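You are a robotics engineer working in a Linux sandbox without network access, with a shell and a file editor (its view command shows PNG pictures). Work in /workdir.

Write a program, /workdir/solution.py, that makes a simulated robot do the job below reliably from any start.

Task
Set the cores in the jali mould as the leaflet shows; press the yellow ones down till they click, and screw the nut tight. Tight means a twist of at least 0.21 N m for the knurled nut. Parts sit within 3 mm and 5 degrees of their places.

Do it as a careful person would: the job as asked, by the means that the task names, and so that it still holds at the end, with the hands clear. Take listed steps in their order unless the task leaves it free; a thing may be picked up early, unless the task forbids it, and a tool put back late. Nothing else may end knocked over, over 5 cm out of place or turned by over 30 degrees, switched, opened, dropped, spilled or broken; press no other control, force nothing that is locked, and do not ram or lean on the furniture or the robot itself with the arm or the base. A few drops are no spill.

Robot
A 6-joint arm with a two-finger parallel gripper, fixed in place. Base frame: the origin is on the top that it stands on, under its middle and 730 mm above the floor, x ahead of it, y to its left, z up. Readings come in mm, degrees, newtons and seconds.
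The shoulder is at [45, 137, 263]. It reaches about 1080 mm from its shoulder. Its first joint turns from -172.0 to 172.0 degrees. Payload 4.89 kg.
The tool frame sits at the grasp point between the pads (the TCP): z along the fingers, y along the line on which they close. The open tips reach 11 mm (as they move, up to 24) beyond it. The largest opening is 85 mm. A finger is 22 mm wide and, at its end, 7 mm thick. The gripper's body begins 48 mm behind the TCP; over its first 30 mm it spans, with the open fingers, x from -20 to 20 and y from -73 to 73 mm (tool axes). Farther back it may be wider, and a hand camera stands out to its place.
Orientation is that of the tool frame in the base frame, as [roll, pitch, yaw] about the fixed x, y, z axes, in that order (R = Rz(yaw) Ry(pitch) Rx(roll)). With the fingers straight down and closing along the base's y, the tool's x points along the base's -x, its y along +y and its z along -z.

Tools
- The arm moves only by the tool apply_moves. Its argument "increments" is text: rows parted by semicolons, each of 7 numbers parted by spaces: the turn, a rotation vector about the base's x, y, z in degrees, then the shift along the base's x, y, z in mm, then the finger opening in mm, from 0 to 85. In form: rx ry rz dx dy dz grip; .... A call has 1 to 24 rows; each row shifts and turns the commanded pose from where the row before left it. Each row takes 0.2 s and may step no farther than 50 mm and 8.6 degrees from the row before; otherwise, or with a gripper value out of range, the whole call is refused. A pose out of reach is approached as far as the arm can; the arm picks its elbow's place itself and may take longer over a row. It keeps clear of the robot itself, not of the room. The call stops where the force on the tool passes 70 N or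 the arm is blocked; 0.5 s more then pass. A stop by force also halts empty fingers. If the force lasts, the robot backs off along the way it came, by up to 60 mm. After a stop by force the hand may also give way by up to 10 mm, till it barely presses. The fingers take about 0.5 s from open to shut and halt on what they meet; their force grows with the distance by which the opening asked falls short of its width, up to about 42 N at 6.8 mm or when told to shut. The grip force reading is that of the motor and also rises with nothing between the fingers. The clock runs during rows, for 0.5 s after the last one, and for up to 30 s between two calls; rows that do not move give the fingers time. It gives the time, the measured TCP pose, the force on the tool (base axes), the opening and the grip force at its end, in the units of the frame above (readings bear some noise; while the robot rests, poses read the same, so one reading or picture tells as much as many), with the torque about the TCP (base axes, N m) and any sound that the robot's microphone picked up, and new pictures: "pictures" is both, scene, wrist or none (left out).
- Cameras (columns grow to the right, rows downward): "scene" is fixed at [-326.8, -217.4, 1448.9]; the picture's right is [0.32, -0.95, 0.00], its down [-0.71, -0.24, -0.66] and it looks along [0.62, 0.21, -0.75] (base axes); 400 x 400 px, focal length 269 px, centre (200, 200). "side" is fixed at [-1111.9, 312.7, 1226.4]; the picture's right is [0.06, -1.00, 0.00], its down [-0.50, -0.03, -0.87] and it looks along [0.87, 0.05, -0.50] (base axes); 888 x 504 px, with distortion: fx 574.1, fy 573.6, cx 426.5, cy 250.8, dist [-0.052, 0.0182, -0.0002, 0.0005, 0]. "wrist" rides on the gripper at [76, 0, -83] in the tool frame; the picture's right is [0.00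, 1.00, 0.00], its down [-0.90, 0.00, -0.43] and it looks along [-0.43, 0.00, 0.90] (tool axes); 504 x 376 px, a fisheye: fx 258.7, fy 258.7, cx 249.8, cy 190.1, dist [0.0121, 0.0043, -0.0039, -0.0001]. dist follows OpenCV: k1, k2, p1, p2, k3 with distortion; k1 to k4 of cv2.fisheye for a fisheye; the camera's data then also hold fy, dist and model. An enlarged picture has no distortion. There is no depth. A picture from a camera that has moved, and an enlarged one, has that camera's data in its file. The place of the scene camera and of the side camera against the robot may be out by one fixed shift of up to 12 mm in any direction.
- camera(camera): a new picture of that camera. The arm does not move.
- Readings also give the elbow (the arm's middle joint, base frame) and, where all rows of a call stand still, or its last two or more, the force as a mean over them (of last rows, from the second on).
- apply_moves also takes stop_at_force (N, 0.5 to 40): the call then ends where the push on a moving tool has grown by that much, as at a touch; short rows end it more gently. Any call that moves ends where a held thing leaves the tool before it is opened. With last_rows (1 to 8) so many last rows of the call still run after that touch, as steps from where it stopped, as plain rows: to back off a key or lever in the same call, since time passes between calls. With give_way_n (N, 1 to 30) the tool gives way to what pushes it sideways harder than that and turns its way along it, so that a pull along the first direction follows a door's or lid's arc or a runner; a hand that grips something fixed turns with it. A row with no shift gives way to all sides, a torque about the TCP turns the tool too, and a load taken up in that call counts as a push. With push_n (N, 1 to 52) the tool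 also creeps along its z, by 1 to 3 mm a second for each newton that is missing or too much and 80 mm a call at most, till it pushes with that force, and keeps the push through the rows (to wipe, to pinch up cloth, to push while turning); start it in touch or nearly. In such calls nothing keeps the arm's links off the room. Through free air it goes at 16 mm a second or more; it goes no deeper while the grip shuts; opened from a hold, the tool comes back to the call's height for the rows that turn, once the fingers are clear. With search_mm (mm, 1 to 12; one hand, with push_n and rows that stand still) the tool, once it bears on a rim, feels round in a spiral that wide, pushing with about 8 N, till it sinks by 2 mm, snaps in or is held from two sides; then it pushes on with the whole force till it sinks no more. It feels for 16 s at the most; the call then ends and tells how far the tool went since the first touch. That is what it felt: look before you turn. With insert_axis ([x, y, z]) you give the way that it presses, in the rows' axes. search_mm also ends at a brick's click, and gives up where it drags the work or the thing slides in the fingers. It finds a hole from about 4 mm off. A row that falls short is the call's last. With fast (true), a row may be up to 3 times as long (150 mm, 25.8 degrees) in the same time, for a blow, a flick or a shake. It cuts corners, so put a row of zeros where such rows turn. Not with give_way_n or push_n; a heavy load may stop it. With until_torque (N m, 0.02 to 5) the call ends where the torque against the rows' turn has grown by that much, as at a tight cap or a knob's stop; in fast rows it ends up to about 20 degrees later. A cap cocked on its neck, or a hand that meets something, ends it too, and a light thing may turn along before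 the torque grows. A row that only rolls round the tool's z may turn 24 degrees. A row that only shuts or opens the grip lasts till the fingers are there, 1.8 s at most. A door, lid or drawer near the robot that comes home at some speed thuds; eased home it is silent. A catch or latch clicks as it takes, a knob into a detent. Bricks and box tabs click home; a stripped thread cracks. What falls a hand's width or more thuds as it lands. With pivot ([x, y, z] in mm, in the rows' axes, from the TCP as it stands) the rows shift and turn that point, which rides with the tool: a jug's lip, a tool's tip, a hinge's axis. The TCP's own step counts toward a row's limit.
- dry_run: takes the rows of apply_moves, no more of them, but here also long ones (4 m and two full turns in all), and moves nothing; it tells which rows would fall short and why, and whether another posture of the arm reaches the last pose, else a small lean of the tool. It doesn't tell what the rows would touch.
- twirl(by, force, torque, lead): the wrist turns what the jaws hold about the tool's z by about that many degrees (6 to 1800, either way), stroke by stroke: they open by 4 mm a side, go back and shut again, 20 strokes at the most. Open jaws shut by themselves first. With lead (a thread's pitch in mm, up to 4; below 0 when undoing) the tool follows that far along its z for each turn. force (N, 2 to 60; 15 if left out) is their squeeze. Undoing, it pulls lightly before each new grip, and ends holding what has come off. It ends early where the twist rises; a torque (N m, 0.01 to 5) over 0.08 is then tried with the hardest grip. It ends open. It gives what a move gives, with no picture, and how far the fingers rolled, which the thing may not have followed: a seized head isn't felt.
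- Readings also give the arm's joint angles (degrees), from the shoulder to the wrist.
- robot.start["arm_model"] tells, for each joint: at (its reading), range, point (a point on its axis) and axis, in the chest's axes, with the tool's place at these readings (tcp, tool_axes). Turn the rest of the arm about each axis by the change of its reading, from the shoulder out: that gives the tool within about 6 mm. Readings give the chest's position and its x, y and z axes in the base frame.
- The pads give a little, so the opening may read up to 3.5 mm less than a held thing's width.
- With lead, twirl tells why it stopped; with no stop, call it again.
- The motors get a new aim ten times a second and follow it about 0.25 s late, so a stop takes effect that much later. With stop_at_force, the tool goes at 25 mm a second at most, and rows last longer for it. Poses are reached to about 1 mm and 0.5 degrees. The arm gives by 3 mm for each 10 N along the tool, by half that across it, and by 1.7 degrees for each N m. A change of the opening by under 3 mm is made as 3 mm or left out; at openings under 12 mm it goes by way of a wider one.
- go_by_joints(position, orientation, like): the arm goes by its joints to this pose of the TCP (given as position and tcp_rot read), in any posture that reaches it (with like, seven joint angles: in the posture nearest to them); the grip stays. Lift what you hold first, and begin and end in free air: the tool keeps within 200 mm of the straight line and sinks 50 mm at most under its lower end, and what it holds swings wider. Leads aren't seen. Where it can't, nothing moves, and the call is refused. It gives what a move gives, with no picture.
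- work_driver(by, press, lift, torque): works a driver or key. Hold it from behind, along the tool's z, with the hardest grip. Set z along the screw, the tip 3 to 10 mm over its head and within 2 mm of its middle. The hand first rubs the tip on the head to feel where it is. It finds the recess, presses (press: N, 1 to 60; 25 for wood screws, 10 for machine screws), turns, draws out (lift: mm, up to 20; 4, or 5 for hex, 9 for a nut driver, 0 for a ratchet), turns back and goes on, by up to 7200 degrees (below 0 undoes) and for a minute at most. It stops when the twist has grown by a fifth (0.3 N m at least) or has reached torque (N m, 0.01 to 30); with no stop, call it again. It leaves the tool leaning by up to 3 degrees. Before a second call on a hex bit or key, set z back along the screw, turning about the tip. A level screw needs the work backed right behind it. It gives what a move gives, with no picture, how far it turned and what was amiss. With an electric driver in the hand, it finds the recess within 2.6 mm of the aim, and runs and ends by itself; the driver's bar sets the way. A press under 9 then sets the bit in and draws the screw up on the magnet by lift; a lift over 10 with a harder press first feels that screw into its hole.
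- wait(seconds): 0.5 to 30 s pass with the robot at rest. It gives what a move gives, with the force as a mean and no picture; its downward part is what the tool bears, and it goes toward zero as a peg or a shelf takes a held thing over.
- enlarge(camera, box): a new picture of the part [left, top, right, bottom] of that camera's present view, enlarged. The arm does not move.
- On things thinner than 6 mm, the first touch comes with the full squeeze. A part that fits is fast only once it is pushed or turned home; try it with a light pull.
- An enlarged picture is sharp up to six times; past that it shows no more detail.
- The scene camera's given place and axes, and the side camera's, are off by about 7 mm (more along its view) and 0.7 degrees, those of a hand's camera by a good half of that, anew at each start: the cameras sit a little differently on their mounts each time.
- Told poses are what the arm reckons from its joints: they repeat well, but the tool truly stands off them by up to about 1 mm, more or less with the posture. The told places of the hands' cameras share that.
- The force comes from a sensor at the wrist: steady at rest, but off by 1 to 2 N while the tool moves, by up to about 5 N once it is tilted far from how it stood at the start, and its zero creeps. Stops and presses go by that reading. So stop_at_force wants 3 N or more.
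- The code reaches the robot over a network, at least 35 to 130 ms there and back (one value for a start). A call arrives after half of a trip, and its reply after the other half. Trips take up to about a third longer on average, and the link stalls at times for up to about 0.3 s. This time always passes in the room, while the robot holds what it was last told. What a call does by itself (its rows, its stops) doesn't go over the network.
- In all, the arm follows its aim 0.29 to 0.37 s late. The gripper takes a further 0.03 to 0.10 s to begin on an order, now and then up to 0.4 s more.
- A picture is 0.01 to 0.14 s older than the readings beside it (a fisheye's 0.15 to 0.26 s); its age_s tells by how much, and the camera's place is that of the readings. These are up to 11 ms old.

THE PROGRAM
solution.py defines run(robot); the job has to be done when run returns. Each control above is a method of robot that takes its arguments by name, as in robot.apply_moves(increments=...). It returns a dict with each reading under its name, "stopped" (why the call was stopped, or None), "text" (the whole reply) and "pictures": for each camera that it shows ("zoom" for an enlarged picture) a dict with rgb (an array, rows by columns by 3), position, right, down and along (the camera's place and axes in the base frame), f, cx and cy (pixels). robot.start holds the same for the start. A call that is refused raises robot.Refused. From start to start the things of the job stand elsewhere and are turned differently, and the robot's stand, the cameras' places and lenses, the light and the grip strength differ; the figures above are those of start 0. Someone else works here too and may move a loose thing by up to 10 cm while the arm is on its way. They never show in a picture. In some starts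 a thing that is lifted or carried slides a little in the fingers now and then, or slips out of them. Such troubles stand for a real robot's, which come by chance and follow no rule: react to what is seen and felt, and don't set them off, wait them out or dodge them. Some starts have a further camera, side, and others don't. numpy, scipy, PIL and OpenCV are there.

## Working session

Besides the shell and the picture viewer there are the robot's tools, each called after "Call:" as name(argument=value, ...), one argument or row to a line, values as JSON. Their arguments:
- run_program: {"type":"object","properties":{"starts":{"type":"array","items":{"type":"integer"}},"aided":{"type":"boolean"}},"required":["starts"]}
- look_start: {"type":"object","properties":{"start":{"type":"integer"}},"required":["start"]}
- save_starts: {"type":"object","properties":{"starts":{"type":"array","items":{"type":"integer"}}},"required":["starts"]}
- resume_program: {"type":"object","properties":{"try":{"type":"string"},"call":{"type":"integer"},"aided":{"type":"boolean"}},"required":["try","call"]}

Start 0 reads:
t: 0.0
position: [609.2, 195.3, 328.8]
tcp_rot: [-180.0, 0.0, 180.0]
wrist_force: [0.0, 0.0, 0.0]
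torque: [0.0, 0.0, 0.0]
grip_width: 85.1
finger_force: 0.1
joint angles: [6.3, 12.3, 0.0, 93.6, 105.9, 90.0, 6.3]
elbow: [148.8, 17.1, 678.2]
chest position: [0.1, -0.0, 263.1]
chest axes: [[1.0, 0.0, 0.0], [0.0, 1.0, 0.0], [0.0, 0.0, 1.0]]
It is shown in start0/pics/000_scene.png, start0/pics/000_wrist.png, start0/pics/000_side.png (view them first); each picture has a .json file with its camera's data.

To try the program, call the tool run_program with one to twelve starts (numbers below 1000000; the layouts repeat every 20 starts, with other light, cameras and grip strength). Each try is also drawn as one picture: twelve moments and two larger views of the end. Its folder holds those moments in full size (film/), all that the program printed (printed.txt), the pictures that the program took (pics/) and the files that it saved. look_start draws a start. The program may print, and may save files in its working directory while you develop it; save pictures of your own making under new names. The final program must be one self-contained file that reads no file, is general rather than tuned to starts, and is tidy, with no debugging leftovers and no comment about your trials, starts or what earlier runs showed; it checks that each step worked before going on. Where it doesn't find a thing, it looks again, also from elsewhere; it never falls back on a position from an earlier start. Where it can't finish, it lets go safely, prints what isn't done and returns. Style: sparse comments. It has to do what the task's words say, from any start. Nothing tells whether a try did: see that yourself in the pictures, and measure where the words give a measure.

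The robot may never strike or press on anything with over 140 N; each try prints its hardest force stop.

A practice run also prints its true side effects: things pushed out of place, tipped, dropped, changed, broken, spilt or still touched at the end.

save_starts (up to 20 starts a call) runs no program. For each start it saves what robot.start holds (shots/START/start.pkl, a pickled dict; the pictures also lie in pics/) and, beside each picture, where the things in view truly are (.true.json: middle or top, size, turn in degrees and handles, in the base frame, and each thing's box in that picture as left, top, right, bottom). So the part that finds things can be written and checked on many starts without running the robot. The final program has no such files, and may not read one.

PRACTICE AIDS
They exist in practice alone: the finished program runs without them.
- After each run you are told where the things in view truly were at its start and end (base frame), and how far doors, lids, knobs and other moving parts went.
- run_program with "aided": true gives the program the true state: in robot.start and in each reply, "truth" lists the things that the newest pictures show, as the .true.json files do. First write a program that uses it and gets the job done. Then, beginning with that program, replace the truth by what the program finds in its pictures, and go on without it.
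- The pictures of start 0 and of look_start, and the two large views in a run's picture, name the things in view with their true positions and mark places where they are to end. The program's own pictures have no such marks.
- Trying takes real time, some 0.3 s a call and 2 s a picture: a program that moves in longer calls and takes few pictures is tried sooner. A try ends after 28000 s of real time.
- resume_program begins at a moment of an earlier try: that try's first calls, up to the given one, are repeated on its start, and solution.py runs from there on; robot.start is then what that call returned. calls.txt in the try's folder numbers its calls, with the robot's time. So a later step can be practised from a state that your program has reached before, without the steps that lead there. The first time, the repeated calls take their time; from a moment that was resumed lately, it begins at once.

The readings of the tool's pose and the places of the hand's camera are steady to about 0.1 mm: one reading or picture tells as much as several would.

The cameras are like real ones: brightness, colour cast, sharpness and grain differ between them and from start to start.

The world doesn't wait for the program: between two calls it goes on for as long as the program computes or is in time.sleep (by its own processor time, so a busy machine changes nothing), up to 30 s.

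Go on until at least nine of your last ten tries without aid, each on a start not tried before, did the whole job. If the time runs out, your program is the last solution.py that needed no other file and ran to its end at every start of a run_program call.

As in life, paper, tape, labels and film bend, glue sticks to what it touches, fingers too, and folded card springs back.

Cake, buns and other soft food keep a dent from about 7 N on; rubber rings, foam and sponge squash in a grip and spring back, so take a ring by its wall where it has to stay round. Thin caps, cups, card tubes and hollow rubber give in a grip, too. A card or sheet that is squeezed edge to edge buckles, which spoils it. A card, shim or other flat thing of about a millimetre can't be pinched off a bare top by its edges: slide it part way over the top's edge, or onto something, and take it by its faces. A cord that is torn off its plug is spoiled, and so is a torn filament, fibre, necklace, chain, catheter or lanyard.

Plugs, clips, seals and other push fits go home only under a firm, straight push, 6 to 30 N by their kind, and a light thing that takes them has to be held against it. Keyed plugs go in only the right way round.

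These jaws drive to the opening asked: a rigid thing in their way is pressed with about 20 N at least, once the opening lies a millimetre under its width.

```bash
cd /workdir; ls -laR . | head -50; for f in start0/pics/*.json; do echo $f; cat $f; echo; done; nproc; free -g; python3 -c "import cv2, scipy, numpy; print(cv2.__version__, scipy.__version__, numpy.__version__)"
```

```text
.:
total 16
drwxr-xr-x  4 agent agent 4096 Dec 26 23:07 .
drwxr-xr-x 22 root  root  4096 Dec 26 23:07 ..
drwxr-xr-x  2 agent agent 4096 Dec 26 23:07 pics
drwxr-xr-x  3 agent agent 4096 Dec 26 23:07 start0

./pics:
total 8
drwxr-xr-x 2 agent agent 4096 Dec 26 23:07 .
drwxr-xr-x 4 agent agent 4096 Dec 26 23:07 ..

./start0:
total 12
drwxr-xr-x 3 agent agent 4096 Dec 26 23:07 .
drwxr-xr-x 4 agent agent 4096 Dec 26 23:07 ..
drwxr-xr-x 2 agent agent 4096 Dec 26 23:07 pics

./start0/pics:
total 1332
drwxr-xr-x 2 agent agent   4096 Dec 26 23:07 .
drwxr-xr-x 3 agent agent   4096 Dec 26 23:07 ..
-rw-r--r-- 1 agent agent    196 Jan  1  1970 000_scene.json
-rw-r--r-- 1 agent agent 302141 Jan  1  1970 000_scene.png
-rw-r--r-- 1 agent agent    275 Jan  1  1970 000_side.json
-rw-r--r-- 1 agent agent 726900 Jan  1  1970 000_side.png
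-rw-r--r-- 1 agent agent    269 Jan  1  1970 000_wrist.json
-rw-r--r-- 1 agent agent 310642 Jan  1  1970 000_wrist.png
start0/pics/000_scene.json
{"position": [-326.8, -217.4, 1448.9], "right": [0.3205, -0.9472, 0.0], "down": [-0.713, -0.2413, -0.6583], "along": [0.6236, 0.211, -0.7528], "f": 269.0, "cx": 200.0, "cy": 200.0, "age_s": 0.071}
start0/pics/000_side.json
{"position": [-1111.9, 312.7, 1226.4], "right": [0.0595, -0.9982, 0.0], "down": [-0.4964, -0.0296, -0.8676], "along": [0.866, 0.0516, -0.4973], "f": 574.1, "cx": 426.5, "cy": 250.8, "fy": 573.6, "dist": [-0.052, 0.0182, -0.0002, 0.0005, 0], "model": "radial", "age_s": 0.079}
start0/pics/000_wrist.json
{"position": [532.2, 195.1, 412.7], "right": [-0.0011, 1.0, 0.0007], "down": [0.9025, 0.0006, 0.4308], "along": [0.4308, 0.0011, -0.9025], "f": 258.7, "cx": 249.8, "cy": 190.1, "fy": 258.7, "dist": [0.0121, 0.0043, -0.0039, -0.0001], "model": "fisheye", "age_s": 0.219}
2
               total        used        free      shared  buff/cache   available
Mem:               3           0           3           0           0           3
Swap:              0           0           0
4.12.0 1.16.1 2.3.5
```

View /workdir/start0/pics/000_scene.png

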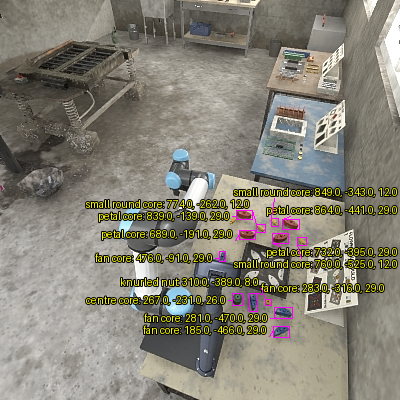

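View /workdir/start0/pics/000_wrist.png

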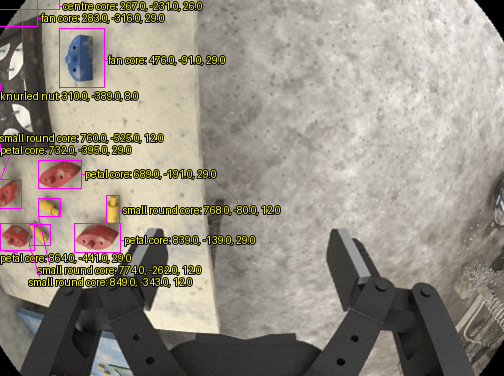

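View /workdir/start0/pics/000_side.png

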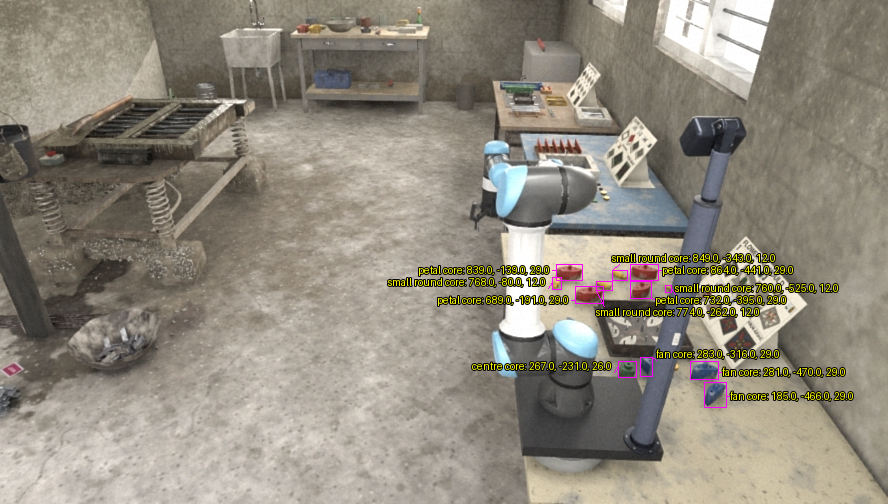

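Call:
save_starts(
  starts=[0,1,2,3,4,5,6,7,8,9,10,11,12,13,14,15,16,17,18,19],
)

```text
shots/0: start.pkl, pics/000_scene.true.json, pics/000_wrist.true.json, pics/000_side.true.json
shots/1: start.pkl, pics/000_scene.true.json, pics/000_wrist.true.json, pics/000_side.true.json
shots/2: start.pkl, pics/000_scene.true.json, pics/000_wrist.true.json, pics/000_side.true.json
shots/3: start.pkl, pics/000_scene.true.json, pics/000_wrist.true.json, pics/000_side.true.json
shots/4: start.pkl, pics/000_scene.true.json, pics/000_wrist.true.json, pics/000_side.true.json
shots/5: start.pkl, pics/000_scene.true.json, pics/000_wrist.true.json, pics/000_side.true.json
shots/6: start.pkl, pics/000_scene.true.json, pics/000_wrist.true.json, pics/000_side.true.json
shots/7: start.pkl, pics/000_scene.true.json, pics/000_wrist.true.json, pics/000_side.true.json
shots/8: start.pkl, pics/000_scene.true.json, pics/000_wrist.true.json, pics/000_side.true.json
shots/9: start.pkl, pics/000_scene.true.json, pics/000_wrist.true.json, pics/000_side.true.json
shots/10: start.pkl, pics/000_scene.true.json, pics/000_wrist.true.json, pics/000_side.true.json
shots/11: start.pkl, pics/000_scene.true.json, pics/000_wrist.true.json, pics/000_side.true.json
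shots/12: start.pkl, pics/000_scene.true.json, pics/000_wrist.true.json, pics/000_side.true.json
shots/13: start.pkl, pics/000_scene.true.json, pics/000_wrist.true.json, pics/000_side.true.json
shots/14: start.pkl, pics/000_scene.true.json, pics/000_wrist.true.json, pics/000_side.true.json
shots/15: start.pkl, pics/000_scene.true.json, pics/000_wrist.true.json, pics/000_side.true.json
shots/16: start.pkl, pics/000_scene.true.json, pics/000_wrist.true.json, pics/000_side.true.json
shots/17: start.pkl, pics/000_scene.true.json, pics/000_wrist.true.json, pics/000_side.true.json
shots/18: start.pkl, pics/000_scene.true.json, pics/000_wrist.true.json, pics/000_side.true.json
shots/19: start.pkl, pics/000_scene.true.json, pics/000_wrist.true.json, pics/000_side.true.json
```

```bash
cd /workdir; ls -R shots/0; cat shots/0/pics/000_scene.true.json; echo; python3 -c "
import pickle
d=pickle.load(open('shots/0/start.pkl','rb'))
for k,v in d.items():
    if k=='pictures':
        for c,p in v.items(): print(c,{a:(b if a!='rgb' else b.shape) for a,b in p.items()})
    else: print(k,v)
"
```

```text
shots/0:
pics
start.pkl

shots/0/pics:
000_scene.json
000_scene.png
000_scene.true.json
000_side.json
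000_side.png
000_side.true.json
000_wrist.json
000_wrist.png
000_wrist.true.json
{"time_s": 0.0, "things": [{"name": "petal core", "centre": [689.0, -191.0, 29.0], "size": [100.0, 42.0, 58.0], "yaw": -84.0, "tilt": 0, "foot_top_z": [0.0, 58.0], "box": [239, 230, 255, 239]}, {"name": "petal core", "centre": [732.0, -395.0, 29.0], "size": [100.0, 42.0, 58.0], "yaw": 122.0, "tilt": 0, "foot_top_z": [0.0, 58.0], "box": [272, 233, 288, 243]}, {"name": "petal core", "centre": [864.0, -441.0, 29.0], "size": [100.0, 42.0, 58.0], "yaw": 77.0, "tilt": 0, "foot_top_z": [0.0, 58.0], "box": [282, 219, 299, 229]}, {"name": "petal core", "centre": [839.0, -139.0, 29.0], "size": [100.0, 42.0, 58.0], "yaw": -90.0, "tilt": 0, "foot_top_z": [0.0, 58.0], "box": [236, 210, 252, 219]}, {"name": "fan core", "centre": [281.0, -470.0, 29.0], "size": [80.0, 28.0, 58.0], "yaw": -85.0, "tilt": 0, "foot_top_z": [0.0, 58.0], "box": [274, 307, 292, 318]}, {"name": "fan core", "centre": [476.0, -91.0, 29.0], "size": [80.0, 28.0, 58.0], "yaw": 176.0, "tilt": 0, "foot_top_z": [0.0, 58.0], "box": [219, 251, 225, 261]}, {"name": "fan core", "centre": [185.0, -466.0, 29.0], "size": [80.0, 28.0, 58.0], "yaw": -51.0, "tilt": 0, "foot_top_z": [0.0, 58.0], "box": [273, 326, 289, 337]}, {"name": "fan core", "centre": [283.0, -316.0, 29.0], "size": [80.0, 28.0, 58.0], "yaw": -158.0, "tilt": 0, "foot_top_z": [0.0, 58.0], "box": [249, 293, 257, 311]}, {"name": "centre core", "centre": [267.0, -231.0, 26.0], "size": [48.0, 48.0, 52.0], "yaw": 127.0, "tilt": 0, "foot_top_z": [0.0, 52.0], "box": [232, 293, 242, 305]}, {"name": "small round core", "centre": [774.0, -262.0, 12.0], "size": [24.0, 24.0, 58.0], "yaw": 61.0, "tilt": 90, "foot_top_z": [0.0, 24.0], "box": [256, 224, 265, 232]}, {"name": "small round core", "centre":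 [760.0, -525.0, 12.0], "size": [24.0, 24.0, 58.0], "yaw": 54.0, "tilt": 90, "foot_top_z": [0.0, 24.0], "box": [297, 237, 306, 245]}, {"name": "small round core", "centre": [849.0, -343.0, 12.0], "size": [24.0, 24.0, 58.0], "yaw": -136.0, "tilt": 90, "foot_top_z": [0.0, 24.0], "box": [271, 218, 278, 226]}, {"name": "small round core", "centre": [768.0, -80.0, 12.0], "size": [24.0, 24.0, 58.0], "yaw": 159.0, "tilt": 90, "foot_top_z": [0.0, 24.0]}, {"name": "knurled nut", "centre": [310.0, -389.0, 8.0], "size": [30.0, 30.0, 16.0], "yaw": 154.0, "tilt": 0, "foot_top_z": [0.0, 16.0], "box": [265, 299, 271, 305]}]}
stopped None
text t: 0.0
position: [609.2, 195.3, 328.8]
tcp_rot: [-180.0, 0.0, 180.0]
wrist_force: [0.0, 0.0, 0.0]
torque: [0.0, 0.0, 0.0]
grip_width: 85.1
finger_force: 0.1
joint angles: [6.3, 12.3, 0.0, 93.6, 105.9, 90.0, 6.3]
elbow: [148.8, 17.1, 678.2]
chest position: [0.1, -0.0, 263.1]
chest axes: [[1.0, 0.0, 0.0], [0.0, 1.0, 0.0], [0.0, 0.0, 1.0]]
t 0.0
position [609.2, 195.3, 328.8]
tcp_rot [-180.0, 0.0, 180.0]
wrist_force [0.0, 0.0, 0.0]
torque [0.0, 0.0, 0.0]
grip_width 85.1
finger_force 0.1
joint angles [6.3, 12.3, 0.0, 93.6, 105.9, 90.0, 6.3]
elbow [148.8, 17.1, 678.2]
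chest position [0.1, -0.0, 263.1]
chest axes [[1.0, 0.0, 0.0], [0.0, 1.0, 0.0], [0.0, 0.0, 1.0]]
scene {'position': array([-326.8, -217.4, 1448.9]), 'right': array([ 0.3205, -0.9472,  0.    ]), 'down': array([-0.713 , -0.2413, -0.6583]), 'along': array([ 0.6236,  0.211 , -0.7528]), 'f': 269.0, 'cx': 200.0, 'cy': 200.0, 'age_s': 0.071, 'rgb': (400, 400, 3)}
wrist {'position': array([532.2, 195.1, 412.7]), 'right': array([-1.1e-03,  1.0e+00,  7.0e-04]), 'down': array([9.025e-01, 6.000e-04, 4.308e-01]), 'along': array([ 0.4308,  0.0011, -0.9025]), 'f': 258.7, 'cx': 249.8, 'cy': 190.1, 'fy': 258.7, 'dist': array([ 0.0121,  0.0043, -0.0039, -0.0001]), 'model': 'fisheye', 'age_s': 0.219, 'rgb': (376, 504, 3)}
side {'position': array([-1111.9,   312.7,  1226.4]), 'right': array([ 0.0595, -0.9982,  0.    ]), 'down': array([-0.4964, -0.0296, -0.8676]), 'along': array([ 0.866 ,  0.0516, -0.4973]), 'f': 574.1, 'cx': 426.5, 'cy': 250.8, 'fy': 573.6, 'dist': array([-0.052 ,  0.0182, -0.0002,  0.0005,  0.    ]), 'model': 'radial', 'age_s': 0.079, 'rgb': (504, 888, 3)}
arm_model {'at': [6.28, 12.26, 0.0, 93.62, 105.89, 90.0, 6.29], 'range': [[-170.0, 170.0], [-95.0, 112.0], [0.0, 0.0], [2.0, 164.0], [-66.0, 273.0], [-170.0, 170.0], [-175.0, 175.0]], 'point': [[60.0, 0.0, 0.0], [44.9, 137.2, 0.0], [44.9, 137.2, 0.0], [148.9, 16.8, 415.3], [523.7, 58.1, 308.1], [509.8, 184.3, 308.1], [609.2, 195.3, 208.1]], 'axis': [[0.0, 0.0, 1.0], [-0.1095, 0.994, 0.0], [0.0, 0.0, 0.0], [-0.1095, 0.994, 0.0], [0.1095, -0.994, 0.0], [-0.994, -0.1095, -0.0001], [0.0001, 0.0, -1.0]], 'slides': [False, False, False, False, False, False, False], 'tcp': [609.2, 195.3, 66.0], 'tool_axes': [[-1.0, 0.0001, -0.0001], [0.0001, 1.0, 0.0], [0.0001, 0.0, -1.0]]}
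```

```bash
cd /workdir; python3 -c "
import pickle, json, numpy as np
for s in range(20):
    d=pickle.load(open(f'shots/{s}/start.pkl','rb'))
    print('==',s,d['position'],d['tcp_rot'],d['joint angles'],d['chest position'],list(d['pictures']), [ (c,p['rgb'].shape,np.round(p['position']).tolist(),p['f']) for c,p in d['pictures'].items()])
    T={}
    for c in ['scene','wrist','side']:
        for t in json.load(open(f'shots/{s}/pics/000_{c}.true.json'))['things']:
            T[(t['name'],tuple(t['centre']))]=t
    for t in T.values(): print('   ',t['name'],t['centre'],t['size'],t['yaw'],t['tilt'])
"
```

```text
== 0 [609.2, 195.3, 328.8] [-180.0, 0.0, 180.0] [6.3, 12.3, 0.0, 93.6, 105.9, 90.0, 6.3] [0.1, -0.0, 263.1] ['scene', 'wrist', 'side'] [('scene', (400, 400, 3), [-327.0, -217.0, 1449.0], 269.0), ('wrist', (376, 504, 3), [532.0, 195.0, 413.0], 258.7), ('side', (504, 888, 3), [-1112.0, 313.0, 1226.0], 574.1)]
    petal core [689.0, -191.0, 29.0] [100.0, 42.0, 58.0] -84.0 0
    petal core [732.0, -395.0, 29.0] [100.0, 42.0, 58.0] 122.0 0
    petal core [864.0, -441.0, 29.0] [100.0, 42.0, 58.0] 77.0 0
    petal core [839.0, -139.0, 29.0] [100.0, 42.0, 58.0] -90.0 0
    fan core [281.0, -470.0, 29.0] [80.0, 28.0, 58.0] -85.0 0
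    fan core [476.0, -91.0, 29.0] [80.0, 28.0, 58.0] 176.0 0
    fan core [185.0, -466.0, 29.0] [80.0, 28.0, 58.0] -51.0 0
    fan core [283.0, -316.0, 29.0] [80.0, 28.0, 58.0] -158.0 0
    centre core [267.0, -231.0, 26.0] [48.0, 48.0, 52.0] 127.0 0
    small round core [774.0, -262.0, 12.0] [24.0, 24.0, 58.0] 61.0 90
    small round core [760.0, -525.0, 12.0] [24.0, 24.0, 58.0] 54.0 90
    small round core [849.0, -343.0, 12.0] [24.0, 24.0, 58.0] -136.0 90
    small round core [768.0, -80.0, 12.0] [24.0, 24.0, 58.0] 159.0 90
    knurled nut [310.0, -389.0, 8.0] [30.0, 30.0, 16.0] 154.0 0
== 1 [468.5, -429.2, 313.9] [-180.0, 0.0, -179.9] [-59.5, 14.1, 0.0, 93.6, 107.7, 90.0, -59.5] [0.0, -0.0, 262.8] ['scene', 'wrist', 'side'] [('scene', (400, 400, 3), [4238.0, 1461.0, 932.0], 172.4), ('wrist', (376, 504, 3), [392.0, -430.0, 399.0], 258.7), ('side', (504, 888, 3), [-400.0, 2775.0, 783.0], 425.8)]
    petal core [589.0, -133.0, 29.0] [100.0, 42.0, 58.0] 54.0 0
    petal core [765.0, -70.0, 29.0] [100.0, 42.0, 58.0] -53.0 0
    petal core [769.0, -393.0, 29.0] [100.0, 42.0, 58.0] 175.0 0
    petal core [934.0, -243.0, 29.0] [100.0, 42.0, 58.0] 21.0 0
    fan core [351.0, -157.0, 29.0] [80.0, 28.0, 58.0] 100.0 0
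    fan core [324.0, -508.0, 29.0] [80.0, 28.0, 58.0] 76.0 0
    fan core [240.0, -437.0, 29.0] [80.0, 28.0, 58.0] 25.0 0
    fan core [437.0, -522.0, 29.0] [80.0, 28.0, 58.0] 17.0 0
    centre core [337.0, -401.0, 26.0] [48.0, 48.0, 52.0] -71.0 0
    small round core [904.0, -358.0, 12.0] [24.0, 24.0, 58.0] 142.0 90
    small round core [794.0, -301.0, 12.0] [24.0, 24.0, 58.0] 76.0 90
    small round core [777.0, -218.0, 12.0] [24.0, 24.0, 58.0] -115.0 90
    small round core [774.0, -503.0, 12.0] [24.0, 24.0, 58.0] -15.0 90
    knurled nut [203.0, -276.0, 8.0] [30.0, 30.0, 16.0] 110.0 0
    jali mould [550.0, -340.0, 37.0] [280.0, 280.0, 74.0] 180.0 0
    leaflet [554.0, -671.0, 133.0] [420.0, 193.0, 265.0] -179.0 0
== 2 [525.2, -98.8, 265.7] [-180.0, 0.0, -180.0] [-28.4, 1.1, 0.0, 116.3, 117.4, 90.0, -28.3] [-0.3, -0.2, 262.9] ['scene', 'wrist', 'side'] [('scene', (400, 400, 3), [3754.0, 3198.0, 1033.0], 378.1), ('wrist', (376, 504, 3), [449.0, -98.0, 350.0], 258.7), ('side', (504, 888, 3), [4732.0, 2375.0, 1146.0], 664.7)]
    petal core [710.0, -61.0, 29.0] [100.0, 42.0, 58.0] 89.0 0
    petal core [940.0, -228.0, 29.0] [100.0, 42.0, 58.0] 110.0 0
    petal core [818.0, -200.0, 29.0] [100.0, 42.0, 58.0] -142.0 0
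    petal core [780.0, -396.0, 29.0] [100.0, 42.0, 58.0] -164.0 0
    fan core [168.0, -396.0, 29.0] [80.0, 28.0, 58.0] 58.0 0
    fan core [444.0, -517.0, 29.0] [80.0, 28.0, 58.0] 168.0 0
    fan core [391.0, -92.0, 29.0] [80.0, 28.0, 58.0] 100.0 0
    fan core [323.0, -261.0, 29.0] [80.0, 28.0, 58.0] 75.0 0
    centre core [352.0, -443.0, 26.0] [48.0, 48.0, 52.0] -18.0 0
    small round core [872.0, -429.0, 12.0] [24.0, 24.0, 58.0] -68.0 90
    small round core [752.0, -491.0, 12.0] [24.0, 24.0, 58.0] 5.0 90
    small round core [608.0, -68.0, 12.0] [24.0, 24.0, 58.0] 10.0 90
    knurled nut [325.0, -347.0, 8.0] [30.0, 30.0, 16.0] 112.0 0
    jali mould [550.0, -340.0, 37.0] [280.0, 280.0, 74.0] 180.0 0
== 3 [192.6, -438.9, 266.4] [180.0, 0.0, -180.0] [-90.2, -1.4, 0.0, 118.6, 117.2, 90.0, -90.2] [0.0, 0.1, 262.8] ['scene', 'wrist', 'side'] [('scene', (400, 400, 3), [3918.0, 2296.0, 972.0], 222.2), ('wrist', (376, 504, 3), [115.0, -440.0, 351.0], 258.7), ('side', (504, 888, 3), [4652.0, 2652.0, 766.0], 664.7)]
    petal core [579.0, -121.0, 29.0] [100.0, 42.0, 58.0] 74.0 0
    petal core [941.0, -330.0, 29.0] [100.0, 42.0, 58.0] 107.0 0
    petal core [866.0, -487.0, 29.0] [100.0, 42.0, 58.0] 92.0 0
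    petal core [737.0, -487.0, 29.0] [100.0, 42.0, 58.0] 92.0 0
    fan core [260.0, -239.0, 29.0] [80.0, 28.0, 58.0] -176.0 0
    fan core [270.0, -323.0, 29.0] [80.0, 28.0, 58.0] 27.0 0
    fan core [301.0, -422.0, 29.0] [80.0, 28.0, 58.0] 55.0 0
    fan core [331.0, -527.0, 29.0] [80.0, 28.0, 58.0] 163.0 0
    centre core [94.0, -435.0, 26.0] [48.0, 48.0, 52.0] -133.0 0
    small round core [847.0, -130.0, 12.0] [24.0, 24.0, 58.0] 173.0 90
    small round core [715.0, -330.0, 12.0] [24.0, 24.0, 58.0] 139.0 90
    small round core [768.0, -153.0, 12.0] [24.0, 24.0, 58.0] -144.0 90
    small round core [802.0, -334.0, 12.0] [24.0, 24.0, 58.0] -20.0 90
    knurled nut [312.0, -130.0, 8.0] [30.0, 30.0, 16.0] -23.0 0
    jali mould [500.0, -340.0, 37.0] [280.0, 280.0, 74.0] -180.0 0
    leaflet [515.0, -670.0, 133.0] [420.0, 193.0, 265.0] -179.0 0
== 4 [565.2, -145.5, 321.0] [180.0, 0.0, 180.0] [-30.8, 4.9, 0.0, 103.5, 108.3, 90.0, -30.8] [0.1, 0.1, 263.0] ['scene', 'wrist', 'side'] [('scene', (400, 400, 3), [4217.0, 2268.0, 1337.0], 285.1), ('wrist', (376, 504, 3), [488.0, -145.0, 406.0], 258.7), ('side', (504, 888, 3), [3379.0, 2969.0, 1202.0], 277.4)]
    petal core [750.0, -296.0, 29.0] [100.0, 42.0, 58.0] -2.0 0
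    petal core [551.0, -78.0, 29.0] [100.0, 42.0, 58.0] 28.0 0
    petal core [875.0, -435.0, 29.0] [100.0, 42.0, 58.0] -40.0 0
    petal core [736.0, -405.0, 29.0] [100.0, 42.0, 58.0] 178.0 0
    fan core [284.0, -123.0, 29.0] [80.0, 28.0, 58.0] 115.0 0
    fan core [148.0, -427.0, 29.0] [80.0, 28.0, 58.0] 43.0 0
    fan core [316.0, -469.0, 29.0] [80.0, 28.0, 58.0] 13.0 0
    centre core [243.0, -285.0, 26.0] [48.0, 48.0, 52.0] -114.0 0
    small round core [736.0, -166.0, 12.0] [24.0, 24.0, 58.0] -139.0 90
    small round core [876.0, -193.0, 12.0] [24.0, 24.0, 58.0] 161.0 90
    small round core [945.0, -262.0, 12.0] [24.0, 24.0, 58.0] 44.0 90
    small round core [953.0, -319.0, 12.0] [24.0, 24.0, 58.0] -162.0 90
    knurled nut [249.0, -381.0, 8.0] [30.0, 30.0, 16.0] -176.0 0
    jali mould [500.0, -290.0, 37.0] [280.0, 280.0, 74.0] 180.0 0
== 5 [535.3, -183.0, 279.9] [180.0, 0.1, 179.9] [-36.3, 4.7, 0.0, 110.1, 115.0, 89.9, -36.2] [0.0, 0.0, 262.9] ['scene', 'wrist', 'side'] [('scene', (400, 400, 3), [3440.0, 2631.0, 1514.0], 218.7), ('wrist', (376, 504, 3), [459.0, -183.0, 365.0], 258.7), ('side', (504, 888, 3), [-229.0, -346.0, 1514.0], 299.1)]
    petal core [364.0, -113.0, 29.0] [100.0, 42.0, 58.0] -175.0 0
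    petal core [714.0, -261.0, 29.0] [100.0, 42.0, 58.0] -128.0 0
    petal core [754.0, -383.0, 29.0] [100.0, 42.0, 58.0] 10.0 0
    petal core [764.0, -491.0, 29.0] [100.0, 42.0, 58.0] 56.0 0
    fan core [267.0, -385.0, 29.0] [80.0, 28.0, 58.0] -53.0 0
    fan core [233.0, -313.0, 29.0] [80.0, 28.0, 58.0] -179.0 0
    fan core [134.0, -367.0, 29.0] [80.0, 28.0, 58.0] -81.0 0
    fan core [291.0, -479.0, 29.0] [80.0, 28.0, 58.0] 48.0 0
    centre core [279.0, -220.0, 26.0] [48.0, 48.0, 52.0] -83.0 0
    small round core [885.0, -449.0, 12.0] [24.0, 24.0, 58.0] -165.0 90
    small round core [757.0, -143.0, 12.0] [24.0, 24.0, 58.0] 107.0 90
    small round core [910.0, -219.0, 12.0] [24.0, 24.0, 58.0] 141.0 90
    small round core [941.0, -366.0, 12.0] [24.0, 24.0, 58.0] 9.0 90
    knurled nut [214.0, -575.0, 8.0] [30.0, 30.0, 16.0] 103.0 0
    jali mould [500.0, -340.0, 37.0] [280.0, 280.0, 74.0] 180.0 0
== 6 [340.5, -320.4, 298.0] [179.9, -0.1, 179.9] [-67.1, -8.1, 0.0, 119.6, 111.3, 90.0, -67.0] [-0.0, 0.2, 263.0] ['scene', 'wrist', 'side'] [('scene', (400, 400, 3), [3470.0, 2860.0, 1135.0], 246.4), ('wrist', (376, 504, 3), [264.0, -320.0, 383.0], 258.7), ('side', (504, 888, 3), [3989.0, 3329.0, 1402.0], 520.7)]
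    petal core [587.0, -111.0, 29.0] [100.0, 42.0, 58.0] 19.0 0
    petal core [727.0, -431.0, 29.0] [100.0, 42.0, 58.0] 121.0 0
    petal core [839.0, -262.0, 29.0] [100.0, 42.0, 58.0] -98.0 0
    petal core [919.0, -435.0, 29.0] [100.0, 42.0, 58.0] 157.0 0
    fan core [295.0, -432.0, 29.0] [80.0, 28.0, 58.0] -93.0 0
    fan core [125.0, -494.0, 29.0] [80.0, 28.0, 58.0] -68.0 0
    fan core [394.0, -126.0, 29.0] [80.0, 28.0, 58.0] 154.0 0
    fan core [287.0, -304.0, 29.0] [80.0, 28.0, 58.0] 10.0 0
    centre core [259.0, -181.0, 26.0] [48.0, 48.0, 52.0] 106.0 0
    small round core [705.0, -298.0, 12.0] [24.0, 24.0, 58.0] 35.0 90
    small round core [671.0, -130.0, 12.0] [24.0, 24.0, 58.0] 88.0 90
    small round core [819.0, -119.0, 12.0] [24.0, 24.0, 58.0] 8.0 90
    knurled nut [298.0, -110.0, 8.0] [30.0, 30.0, 16.0] 30.0 0
    jali mould [500.0, -340.0, 37.0] [280.0, 280.0, 74.0] 180.0 0
    leaflet [493.0, -661.0, 133.0] [420.0, 193.0, 265.0] 177.0 0
== 7 [460.9, 50.3, 337.1] [-180.0, 0.0, 180.0] [-12.2, -13.4, 0.0, 117.8, 104.4, 90.0, -12.2] [-0.0, -0.0, 263.1] ['scene', 'wrist', 'side'] [('scene', (400, 400, 3), [3842.0, 2076.0, 1483.0], 216.6), ('wrist', (376, 504, 3), [384.0, 51.0, 422.0], 258.7), ('side', (504, 888, 3), [-500.0, 2032.0, 1486.0], 419.7)]
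    petal core [845.0, -158.0, 29.0] [100.0, 42.0, 58.0] -28.0 0
    petal core [945.0, -360.0, 29.0] [100.0, 42.0, 58.0] 69.0 0
    petal core [926.0, -484.0, 29.0] [100.0, 42.0, 58.0] -167.0 0
    petal core [770.0, -489.0, 29.0] [100.0, 42.0, 58.0] 78.0 0
    fan core [429.0, -89.0, 29.0] [80.0, 28.0, 58.0] 70.0 0
    fan core [274.0, -497.0, 29.0] [80.0, 28.0, 58.0] -69.0 0
    fan core [335.0, -366.0, 29.0] [80.0, 28.0, 58.0] 37.0 0
    fan core [363.0, -240.0, 29.0] [80.0, 28.0, 58.0] -84.0 0
    centre core [245.0, -312.0, 26.0] [48.0, 48.0, 52.0] -41.0 0
    small round core [864.0, -330.0, 12.0] [24.0, 24.0, 58.0] 101.0 90
    small round core [944.0, -244.0, 12.0] [24.0, 24.0, 58.0] -122.0 90
    small round core [821.0, -241.0, 12.0] [24.0, 24.0, 58.0] 180.0 90
    small round core [696.0, -95.0, 12.0] [24.0, 24.0, 58.0] -34.0 90
    knurled nut [367.0, -510.0, 8.0] [30.0, 30.0, 16.0] -130.0 0
== 8 [431.3, -112.6, 313.5] [180.0, 0.0, -179.8] [-37.1, -15.0, 0.0, 122.5, 107.5, 90.0, -37.3] [0.0, -0.0, 263.1] ['scene', 'wrist', 'side'] [('scene', (400, 400, 3), [3826.0, 3137.0, 992.0], 395.8), ('wrist', (376, 504, 3), [353.0, -112.0, 398.0], 258.7), ('side', (504, 888, 3), [4782.0, 2275.0, 1099.0], 664.7)]
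    petal core [766.0, -119.0, 29.0] [100.0, 42.0, 58.0] -106.0 0
    petal core [767.0, -365.0, 29.0] [100.0, 42.0, 58.0] -169.0 0
    petal core [959.0, -214.0, 29.0] [100.0, 42.0, 58.0] -152.0 0
    petal core [747.0, -526.0, 29.0] [100.0, 42.0, 58.0] 91.0 0
    fan core [322.0, -224.0, 29.0] [80.0, 28.0, 58.0] 130.0 0
    fan core [458.0, -98.0, 29.0] [80.0, 28.0, 58.0] 45.0 0
    fan core [305.0, -389.0, 29.0] [80.0, 28.0, 58.0] 161.0 0
    fan core [322.0, -463.0, 29.0] [80.0, 28.0, 58.0] -27.0 0
    centre core [142.0, -449.0, 26.0] [48.0, 48.0, 52.0] -71.0 0
    small round core [874.0, -489.0, 12.0] [24.0, 24.0, 58.0] 154.0 90
    small round core [899.0, -413.0, 12.0] [24.0, 24.0, 58.0] 125.0 90
    small round core [765.0, -282.0, 12.0] [24.0, 24.0, 58.0] -157.0 90
    small round core [856.0, -198.0, 12.0] [24.0, 24.0, 58.0] 94.0 90
    knurled nut [354.0, -140.0, 8.0] [30.0, 30.0, 16.0] -132.0 0
    jali mould [550.0, -340.0, 37.0] [280.0, 280.0, 74.0] 180.0 0
== 9 [462.5, -265.2, 276.2] [180.0, 0.0, -180.0] [-49.5, 1.2, 0.0, 114.4, 115.7, 90.0, -49.5] [-0.0, 0.1, 262.9] ['scene', 'wrist', 'side'] [('scene', (400, 400, 3), [4373.0, -1686.0, 802.0], 172.1), ('wrist', (376, 504, 3), [385.0, -266.0, 361.0], 258.7), ('side', (504, 888, 3), [329.0, 1644.0, 801.0], 409.8)]
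    petal core [770.0, -258.0, 29.0] [100.0, 42.0, 58.0] 118.0 0
    petal core [684.0, -450.0, 29.0] [100.0, 42.0, 58.0] 47.0 0
    petal core [793.0, -630.0, 29.0] [100.0, 42.0, 58.0] 13.0 0
    petal core [584.0, -574.0, 29.0] [100.0, 42.0, 58.0] -115.0 0
    fan core [334.0, -106.0, 29.0] [80.0, 28.0, 58.0] -34.0 0
    fan core [364.0, -10.0, 29.0] [80.0, 28.0, 58.0] 17.0 0
    fan core [628.0, -90.0, 29.0] [80.0, 28.0, 58.0] 11.0 0
    fan core [587.0, 71.0, 29.0] [80.0, 28.0, 58.0] 33.0 0
    centre core [498.0, 0.0, 26.0] [48.0, 48.0, 52.0] 138.0 0
    small round core [823.0, -170.0, 12.0] [24.0, 24.0, 58.0] -109.0 90
    small round core [666.0, -666.0, 12.0] [24.0, 24.0, 58.0] 146.0 90
    small round core [796.0, -386.0, 12.0] [24.0, 24.0, 58.0] -62.0 90
    small round core [716.0, -562.0, 12.0] [24.0, 24.0, 58.0] 64.0 90
    knurled nut [451.0, 135.0, 8.0] [30.0, 30.0, 16.0] -140.0 0
    jali mould [502.0, -276.0, 37.0] [280.0, 280.0, 74.0] 135.0 0
    leaflet [270.0, -512.0, 133.0] [420.0, 193.0, 265.0] 135.0 0
== 10 [607.7, -158.1, 290.2] [-180.0, 0.0, -180.0] [-29.7, 12.2, 0.0, 99.6, 111.9, 90.0, -29.7] [-0.1, 0.1, 263.0] ['scene', 'wrist', 'side'] [('scene', (400, 400, 3), [3711.0, 2767.0, 1012.0], 279.3), ('wrist', (376, 504, 3), [531.0, -159.0, 375.0], 258.7), ('side', (504, 888, 3), [4500.0, 1966.0, 1122.0], 547.2)]
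    petal core [846.0, -313.0, 29.0] [100.0, 42.0, 58.0] -67.0 0
    petal core [628.0, -76.0, 29.0] [100.0, 42.0, 58.0] 81.0 0
    petal core [1006.0, -411.0, 29.0] [100.0, 42.0, 58.0] 9.0 0
    petal core [832.0, -451.0, 29.0] [100.0, 42.0, 58.0] 97.0 0
    fan core [519.0, -143.0, 29.0] [80.0, 28.0, 58.0] -153.0 0
    fan core [226.0, -220.0, 29.0] [80.0, 28.0, 58.0] 109.0 0
    fan core [231.0, -490.0, 29.0] [80.0, 28.0, 58.0] -136.0 0
    fan core [334.0, -379.0, 29.0] [80.0, 28.0, 58.0] 5.0 0
    centre core [382.0, -292.0, 26.0] [48.0, 48.0, 52.0] 12.0 0
    small round core [789.0, -193.0, 12.0] [24.0, 24.0, 58.0] -158.0 90
    small round core [894.0, -589.0, 12.0] [24.0, 24.0, 58.0] 179.0 90
    small round core [962.0, -165.0, 12.0] [24.0, 24.0, 58.0] 160.0 90
    small round core [945.0, -258.0, 12.0] [24.0, 24.0, 58.0] -154.0 90
    knurled nut [413.0, -201.0, 8.0] [30.0, 30.0, 16.0] -119.0 0
    jali mould [600.0, -340.0, 37.0] [280.0, 280.0, 74.0] 180.0 0
== 11 [415.5, -293.6, 363.0] [179.9, 0.0, 179.9] [-56.5, -5.7, 0.0, 107.6, 101.8, 90.0, -56.3] [-0.1, -0.1, 263.0] ['scene', 'wrist', 'side'] [('scene', (400, 400, 3), [1717.0, 1106.0, 570.0], 194.4), ('wrist', (376, 504, 3), [339.0, -293.0, 448.0], 258.7), ('side', (504, 888, 3), [1718.0, 908.0, 1271.0], 423.1)]
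    petal core [485.0, -588.0, 29.0] [100.0, 42.0, 58.0] -159.0 0
    petal core [324.0, -674.0, 29.0] [100.0, 42.0, 58.0] -123.0 0
    petal core [101.0, -820.0, 29.0] [100.0, 42.0, 58.0] 43.0 0
    petal core [111.0, -650.0, 29.0] [100.0, 42.0, 58.0] 162.0 0
    fan core [282.0, -183.0, 29.0] [80.0, 28.0, 58.0] 99.0 0
    fan core [336.0, -134.0, 29.0] [80.0, 28.0, 58.0] 121.0 0
    fan core [438.0, -173.0, 29.0] [80.0, 28.0, 58.0] -77.0 0
    fan core [30.0, -264.0, 29.0] [80.0, 28.0, 58.0] 117.0 0
    centre core [491.0, -421.0, 26.0] [48.0, 48.0, 52.0] 155.0 0
    small round core [344.0, -782.0, 12.0] [24.0, 24.0, 58.0] -93.0 90
    small round core [435.0, -809.0, 12.0] [24.0, 24.0, 58.0] 17.0 90
    small round core [512.0, -689.0, 12.0] [24.0, 24.0, 58.0] 136.0 90
    small round core [300.0, -920.0, 12.0] [24.0, 24.0, 58.0] -72.0 90
    knurled nut [325.0, -250.0, 8.0] [30.0, 30.0, 16.0] 121.0 0
    jali mould [260.0, -450.0, 37.0] [280.0, 280.0, 74.0] 90.0 0
== 12 [434.8, 289.6, 352.0] [179.9, 0.0, 180.0] [21.2, -3.6, 0.0, 107.3, 103.8, 89.9, 21.2] [0.1, 0.0, 262.9] ['scene', 'wrist', 'side'] [('scene', (400, 400, 3), [893.0, 5280.0, 984.0], 486.5), ('wrist', (376, 504, 3), [359.0, 290.0, 437.0], 258.7), ('side', (504, 888, 3), [2210.0, 3258.0, 1583.0], 378.0)]
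    petal core [680.0, 427.0, 29.0] [100.0, 42.0, 58.0] -107.0 0
    petal core [753.0, 304.0, 29.0] [100.0, 42.0, 58.0] 149.0 0
    petal core [720.0, 571.0, 29.0] [100.0, 42.0, 58.0] -26.0 0
    petal core [815.0, 202.0, 29.0] [100.0, 42.0, 58.0] 78.0 0
    fan core [276.0, 95.0, 29.0] [80.0, 28.0, 58.0] 64.0 0
    fan core [379.0, -16.0, 29.0] [80.0, 28.0, 58.0] -76.0 0
    fan core [303.0, -223.0, 29.0] [80.0, 28.0, 58.0] 39.0 0
    fan core [505.0, -108.0, 29.0] [80.0, 28.0, 58.0] 156.0 0
    centre core [433.0, -230.0, 26.0] [48.0, 48.0, 52.0] 92.0 0
    small round core [847.0, 393.0, 12.0] [24.0, 24.0, 58.0] -150.0 90
    small round core [523.0, 467.0, 12.0] [24.0, 24.0, 58.0] -150.0 90
    small round core [844.0, 509.0, 12.0] [24.0, 24.0, 58.0] 61.0 90
    small round core [866.0, 300.0, 12.0] [24.0, 24.0, 58.0] -143.0 90
    knurled nut [220.0, -64.0, 8.0] [30.0, 30.0, 16.0] 150.0 0
    jali mould [559.0, 148.0, 37.0] [280.0, 280.0, 74.0] -135.0 0
== 13 [261.0, -558.3, 304.5] [180.0, 0.0, -180.0] [-83.2, 14.6, 0.0, 94.4, 109.0, 90.0, -83.2] [0.0, 0.1, 262.9] ['scene', 'wrist', 'side'] [('scene', (400, 400, 3), [3935.0, 1965.0, 1472.0], 200.7), ('wrist', (376, 504, 3), [184.0, -558.0, 390.0], 258.7), ('side', (504, 888, 3), [-707.0, 1262.0, 1474.0], 378.4)]
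    petal core [816.0, -262.0, 29.0] [100.0, 42.0, 58.0] 82.0 0
    petal core [639.0, -120.0, 29.0] [100.0, 42.0, 58.0] -152.0 0
    petal core [821.0, -455.0, 29.0] [100.0, 42.0, 58.0] 85.0 0
    petal core [984.0, -436.0, 29.0] [100.0, 42.0, 58.0] 79.0 0
    fan core [528.0, -58.0, 29.0] [80.0, 28.0, 58.0] -86.0 0
    fan core [321.0, -357.0, 29.0] [80.0, 28.0, 58.0] -101.0 0
    fan core [494.0, -521.0, 29.0] [80.0, 28.0, 58.0] 170.0 0
    fan core [397.0, -117.0, 29.0] [80.0, 28.0, 58.0] -47.0 0
    centre core [203.0, -390.0, 26.0] [48.0, 48.0, 52.0] 134.0 0
    small round core [928.0, -155.0, 12.0] [24.0, 24.0, 58.0] 139.0 90
    small round core [777.0, -22.0, 12.0] [24.0, 24.0, 58.0] -45.0 90
    small round core [773.0, -137.0, 12.0] [24.0, 24.0, 58.0] -159.0 90
    small round core [965.0, -307.0, 12.0] [24.0, 24.0, 58.0] 94.0 90
    knurled nut [263.0, -216.0, 8.0] [30.0, 30.0, 16.0] -114.0 0
    leaflet [600.0, -662.0, 133.0] [420.0, 193.0, 265.0] 180.0 0
== 14 [306.3, -363.9, 266.8] [-180.0, 0.0, -180.0] [-73.7, -4.1, 0.0, 121.1, 117.0, 90.0, -73.6] [-0.2, 0.1, 263.2] ['scene', 'wrist', 'side'] [('scene', (400, 400, 3), [3959.0, 2197.0, 1211.0], 204.7), ('wrist', (376, 504, 3), [230.0, -364.0, 352.0], 258.7), ('side', (504, 888, 3), [4571.0, 1217.0, 1030.0], 459.1)]
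    petal core [928.0, -53.0, 29.0] [100.0, 42.0, 58.0] -41.0 0
    petal core [627.0, 66.0, 29.0] [100.0, 42.0, 58.0] 91.0 0
    petal core [951.0, -462.0, 29.0] [100.0, 42.0, 58.0] -4.0 0
    petal core [763.0, -136.0, 29.0] [100.0, 42.0, 58.0] 49.0 0
    fan core [409.0, -41.0, 29.0] [80.0, 28.0, 58.0] 10.0 0
    fan core [212.0, -305.0, 29.0] [80.0, 28.0, 58.0] 87.0 0
    fan core [300.0, -235.0, 29.0] [80.0, 28.0, 58.0] 117.0 0
    fan core [252.0, -431.0, 29.0] [80.0, 28.0, 58.0] -21.0 0
    centre core [91.0, -285.0, 26.0] [48.0, 48.0, 52.0] -127.0 0
    small round core [904.0, -156.0, 12.0] [24.0, 24.0, 58.0] -138.0 90
    small round core [855.0, -361.0, 12.0] [24.0, 24.0, 58.0] 126.0 90
    small round core [890.0, -240.0, 12.0] [24.0, 24.0, 58.0] 163.0 90
    small round core [959.0, -250.0, 12.0] [24.0, 24.0, 58.0] -69.0 90
    knurled nut [331.0, -139.0, 8.0] [30.0, 30.0, 16.0] -40.0 0
    leaflet [564.0, -537.0, 133.0] [420.0, 193.0, 265.0] 177.0 0
    jali mould [550.0, -240.0, 37.0] [280.0, 280.0, 74.0] 180.0 0
== 15 [317.9, -333.0, 348.1] [-179.9, 0.0, -179.9] [-70.7, -11.2, 0.0, 114.5, 103.3, 90.1, -70.8] [-0.1, -0.1, 263.1] ['scene', 'wrist', 'side'] [('scene', (400, 400, 3), [3943.0, 2039.0, 1208.0], 203.4), ('wrist', (376, 504, 3), [240.0, -333.0, 433.0], 258.7), ('side', (504, 888, 3), [5216.0, 2515.0, 1013.0], 664.7)]
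    petal core [938.0, -176.0, 29.0] [100.0, 42.0, 58.0] -15.0 0
    petal core [933.0, -352.0, 29.0] [100.0, 42.0, 58.0] -29.0 0
    petal core [649.0, -110.0, 29.0] [100.0, 42.0, 58.0] -161.0 0
    petal core [745.0, -464.0, 29.0] [100.0, 42.0, 58.0] 5.0 0
    fan core [101.0, -342.0, 29.0] [80.0, 28.0, 58.0] 162.0 0
    fan core [441.0, -128.0, 29.0] [80.0, 28.0, 58.0] -77.0 0
    fan core [305.0, -257.0, 29.0] [80.0, 28.0, 58.0] 133.0 0
    fan core [100.0, -459.0, 29.0] [80.0, 28.0, 58.0] -88.0 0
    centre core [265.0, -391.0, 26.0] [48.0, 48.0, 52.0] -108.0 0
    small round core [692.0, -285.0, 12.0] [24.0, 24.0, 58.0] -179.0 90
    small round core [772.0, -403.0, 12.0] [24.0, 24.0, 58.0] -11.0 90
    small round core [744.0, -207.0, 12.0] [24.0, 24.0, 58.0] 127.0 90
    small round core [789.0, -560.0, 12.0] [24.0, 24.0, 58.0] 53.0 90
    knurled nut [470.0, -520.0, 8.0] [30.0, 30.0, 16.0] -90.0 0
    jali mould [500.0, -340.0, 37.0] [280.0, 280.0, 74.0] 180.0 0
== 16 [484.2, -242.6, 314.2] [180.0, 0.0, 180.0] [-45.7, 0.1, 0.0, 109.5, 109.7, 90.0, -45.7] [0.2, 0.1, 262.8] ['scene', 'wrist', 'side'] [('scene', (400, 400, 3), [4288.0, 1712.0, 784.0], 174.2), ('wrist', (376, 504, 3), [407.0, -242.0, 399.0], 258.7), ('side', (504, 888, 3), [4398.0, 2992.0, 1392.0], 573.7)]
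    petal core [849.0, -138.0, 29.0] [100.0, 42.0, 58.0] -100.0 0
    petal core [915.0, -295.0, 29.0] [100.0, 42.0, 58.0] 63.0 0
    petal core [806.0, -293.0, 29.0] [100.0, 42.0, 58.0] -73.0 0
    petal core [850.0, -434.0, 29.0] [100.0, 42.0, 58.0] -36.0 0
    fan core [363.0, -351.0, 29.0] [80.0, 28.0, 58.0] -51.0 0
    fan core [306.0, -148.0, 29.0] [80.0, 28.0, 58.0] 28.0 0
    fan core [482.0, -480.0, 29.0] [80.0, 28.0, 58.0] 170.0 0
    fan core [218.0, -404.0, 29.0] [80.0, 28.0, 58.0] -84.0 0
    centre core [414.0, -142.0, 26.0] [48.0, 48.0, 52.0] -14.0 0
    small round core [1002.0, -247.0, 12.0] [24.0, 24.0, 58.0] 84.0 90
    small round core [770.0, -72.0, 12.0] [24.0, 24.0, 58.0] 118.0 90
    small round core [928.0, -126.0, 12.0] [24.0, 24.0, 58.0] -26.0 90
    small round core [1000.0, -59.0, 12.0] [24.0, 24.0, 58.0] -175.0 90
    knurled nut [365.0, -488.0, 8.0] [30.0, 30.0, 16.0] -156.0 0
    jali mould [600.0, -290.0, 37.0] [280.0, 280.0, 74.0] 180.0 0
== 17 [171.3, -405.8, 321.4] [180.0, 0.0, -180.0] [-93.2, -10.1, 0.0, 117.6, 107.5, 90.0, -93.2] [-0.1, 0.1, 262.8] ['scene', 'wrist', 'side'] [('scene', (400, 400, 3), [5035.0, 2623.0, 1335.0], 438.8), ('wrist', (376, 504, 3), [94.0, -406.0, 406.0], 258.7), ('side', (504, 888, 3), [4668.0, 2468.0, 866.0], 664.7)]
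    petal core [860.0, -172.0, 29.0] [100.0, 42.0, 58.0] 151.0 0
    petal core [690.0, -366.0, 29.0] [100.0, 42.0, 58.0] -100.0 0
    petal core [864.0, -546.0, 29.0] [100.0, 42.0, 58.0] 34.0 0
    petal core [721.0, -574.0, 29.0] [100.0, 42.0, 58.0] 130.0 0
    fan core [172.0, -173.0, 29.0] [80.0, 28.0, 58.0] 103.0 0
    fan core [109.0, -438.0, 29.0] [80.0, 28.0, 58.0] 52.0 0
    fan core [183.0, -443.0, 29.0] [80.0, 28.0, 58.0] -95.0 0
    fan core [259.0, -424.0, 29.0] [80.0, 28.0, 58.0] -74.0 0
    centre core [-11.0, -287.0, 26.0] [48.0, 48.0, 52.0] -9.0 0
    small round core [732.0, -468.0, 12.0] [24.0, 24.0, 58.0] 96.0 90
    small round core [880.0, -269.0, 12.0] [24.0, 24.0, 58.0] 131.0 90
    small round core [875.0, -441.0, 12.0] [24.0, 24.0, 58.0] 171.0 90
    knurled nut [255.0, -316.0, 8.0] [30.0, 30.0, 16.0] 28.0 0
    leaflet [387.0, -637.0, 133.0] [420.0, 193.0, 265.0] 178.0 0
    jali mould [450.0, -340.0, 37.0] [280.0, 280.0, 74.0] 180.0 0
== 18 [352.0, -310.3, 314.8] [-180.0, -0.1, -179.9] [-65.0, -9.0, 0.0, 117.7, 108.7, 90.1, -65.1] [-0.1, 0.2, 263.0] ['scene', 'wrist', 'side'] [('scene', (400, 400, 3), [4676.0, 2503.0, 1045.0], 356.9), ('wrist', (376, 504, 3), [276.0, -309.0, 398.0], 258.7), ('side', (504, 888, 3), [4549.0, 1224.0, 946.0], 466.6)]
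    petal core [739.0, -282.0, 29.0] [100.0, 42.0, 58.0] 164.0 0
    petal core [862.0, -464.0, 29.0] [100.0, 42.0, 58.0] 30.0 0
    petal core [729.0, -181.0, 29.0] [100.0, 42.0, 58.0] 177.0 0
    petal core [721.0, -417.0, 29.0] [100.0, 42.0, 58.0] -157.0 0
    fan core [352.0, -7.0, 29.0] [80.0, 28.0, 58.0] 56.0 0
    fan core [195.0, -331.0, 29.0] [80.0, 28.0, 58.0] 86.0 0
    fan core [253.0, -242.0, 29.0] [80.0, 28.0, 58.0] -21.0 0
    fan core [292.0, -424.0, 29.0] [80.0, 28.0, 58.0] -133.0 0
    centre core [117.0, -346.0, 26.0] [48.0, 48.0, 52.0] 112.0 0
    small round core [961.0, -256.0, 12.0] [24.0, 24.0, 58.0] -31.0 90
    small round core [512.0, -13.0, 12.0] [24.0, 24.0, 58.0] -106.0 90
    small round core [815.0, -201.0, 12.0] [24.0, 24.0, 58.0] -97.0 90
    knurled nut [437.0, -96.0, 8.0] [30.0, 30.0, 16.0] -47.0 0
    jali mould [500.0, -290.0, 37.0] [280.0, 280.0, 74.0] 180.0 0
    leaflet [513.0, -613.0, 133.0] [420.0, 193.0, 265.0] 177.0 0
== 19 [246.2, -409.7, 352.6] [179.9, -0.1, -180.0] [-82.9, -7.0, 0.0, 110.3, 103.2, 90.1, -82.9] [0.1, -0.0, 262.9] ['scene', 'wrist', 'side'] [('scene', (400, 400, 3), [3822.0, 3554.0, 1395.0], 414.7), ('wrist', (376, 504, 3), [169.0, -410.0, 437.0], 258.7), ('side', (504, 888, 3), [3591.0, 20.0, 1569.0], 402.1)]
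    petal core [725.0, -254.0, 29.0] [100.0, 42.0, 58.0] -133.0 0
    petal core [554.0, -27.0, 29.0] [100.0, 42.0, 58.0] -134.0 0
    petal core [966.0, -138.0, 29.0] [100.0, 42.0, 58.0] -17.0 0
    petal core [770.0, -467.0, 29.0] [100.0, 42.0, 58.0] -169.0 0
    fan core [181.0, -171.0, 29.0] [80.0, 28.0, 58.0] 131.0 0
    fan core [283.0, -307.0, 29.0] [80.0, 28.0, 58.0] 160.0 0
    fan core [418.0, -7.0, 29.0] [80.0, 28.0, 58.0] 115.0 0
    fan core [166.0, -380.0, 29.0] [80.0, 28.0, 58.0] -90.0 0
    centre core [264.0, -194.0, 26.0] [48.0, 48.0, 52.0] 176.0 0
    small round core [754.0, -357.0, 12.0] [24.0, 24.0, 58.0] -132.0 90
    small round core [848.0, -224.0, 12.0] [24.0, 24.0, 58.0] 10.0 90
    small round core [567.0, -468.0, 12.0] [24.0, 24.0, 58.0] 170.0 90
    small round core [654.0, 0.0, 12.0] [24.0, 24.0, 58.0] 35.0 90
    knurled nut [103.0, -296.0, 8.0] [30.0, 30.0, 16.0] -135.0 0
    leaflet [469.0, -605.0, 133.0] [420.0, 193.0, 265.0] -179.0 0
    jali mould [500.0, -290.0, 37.0] [280.0, 280.0, 74.0] -180.0 0
```

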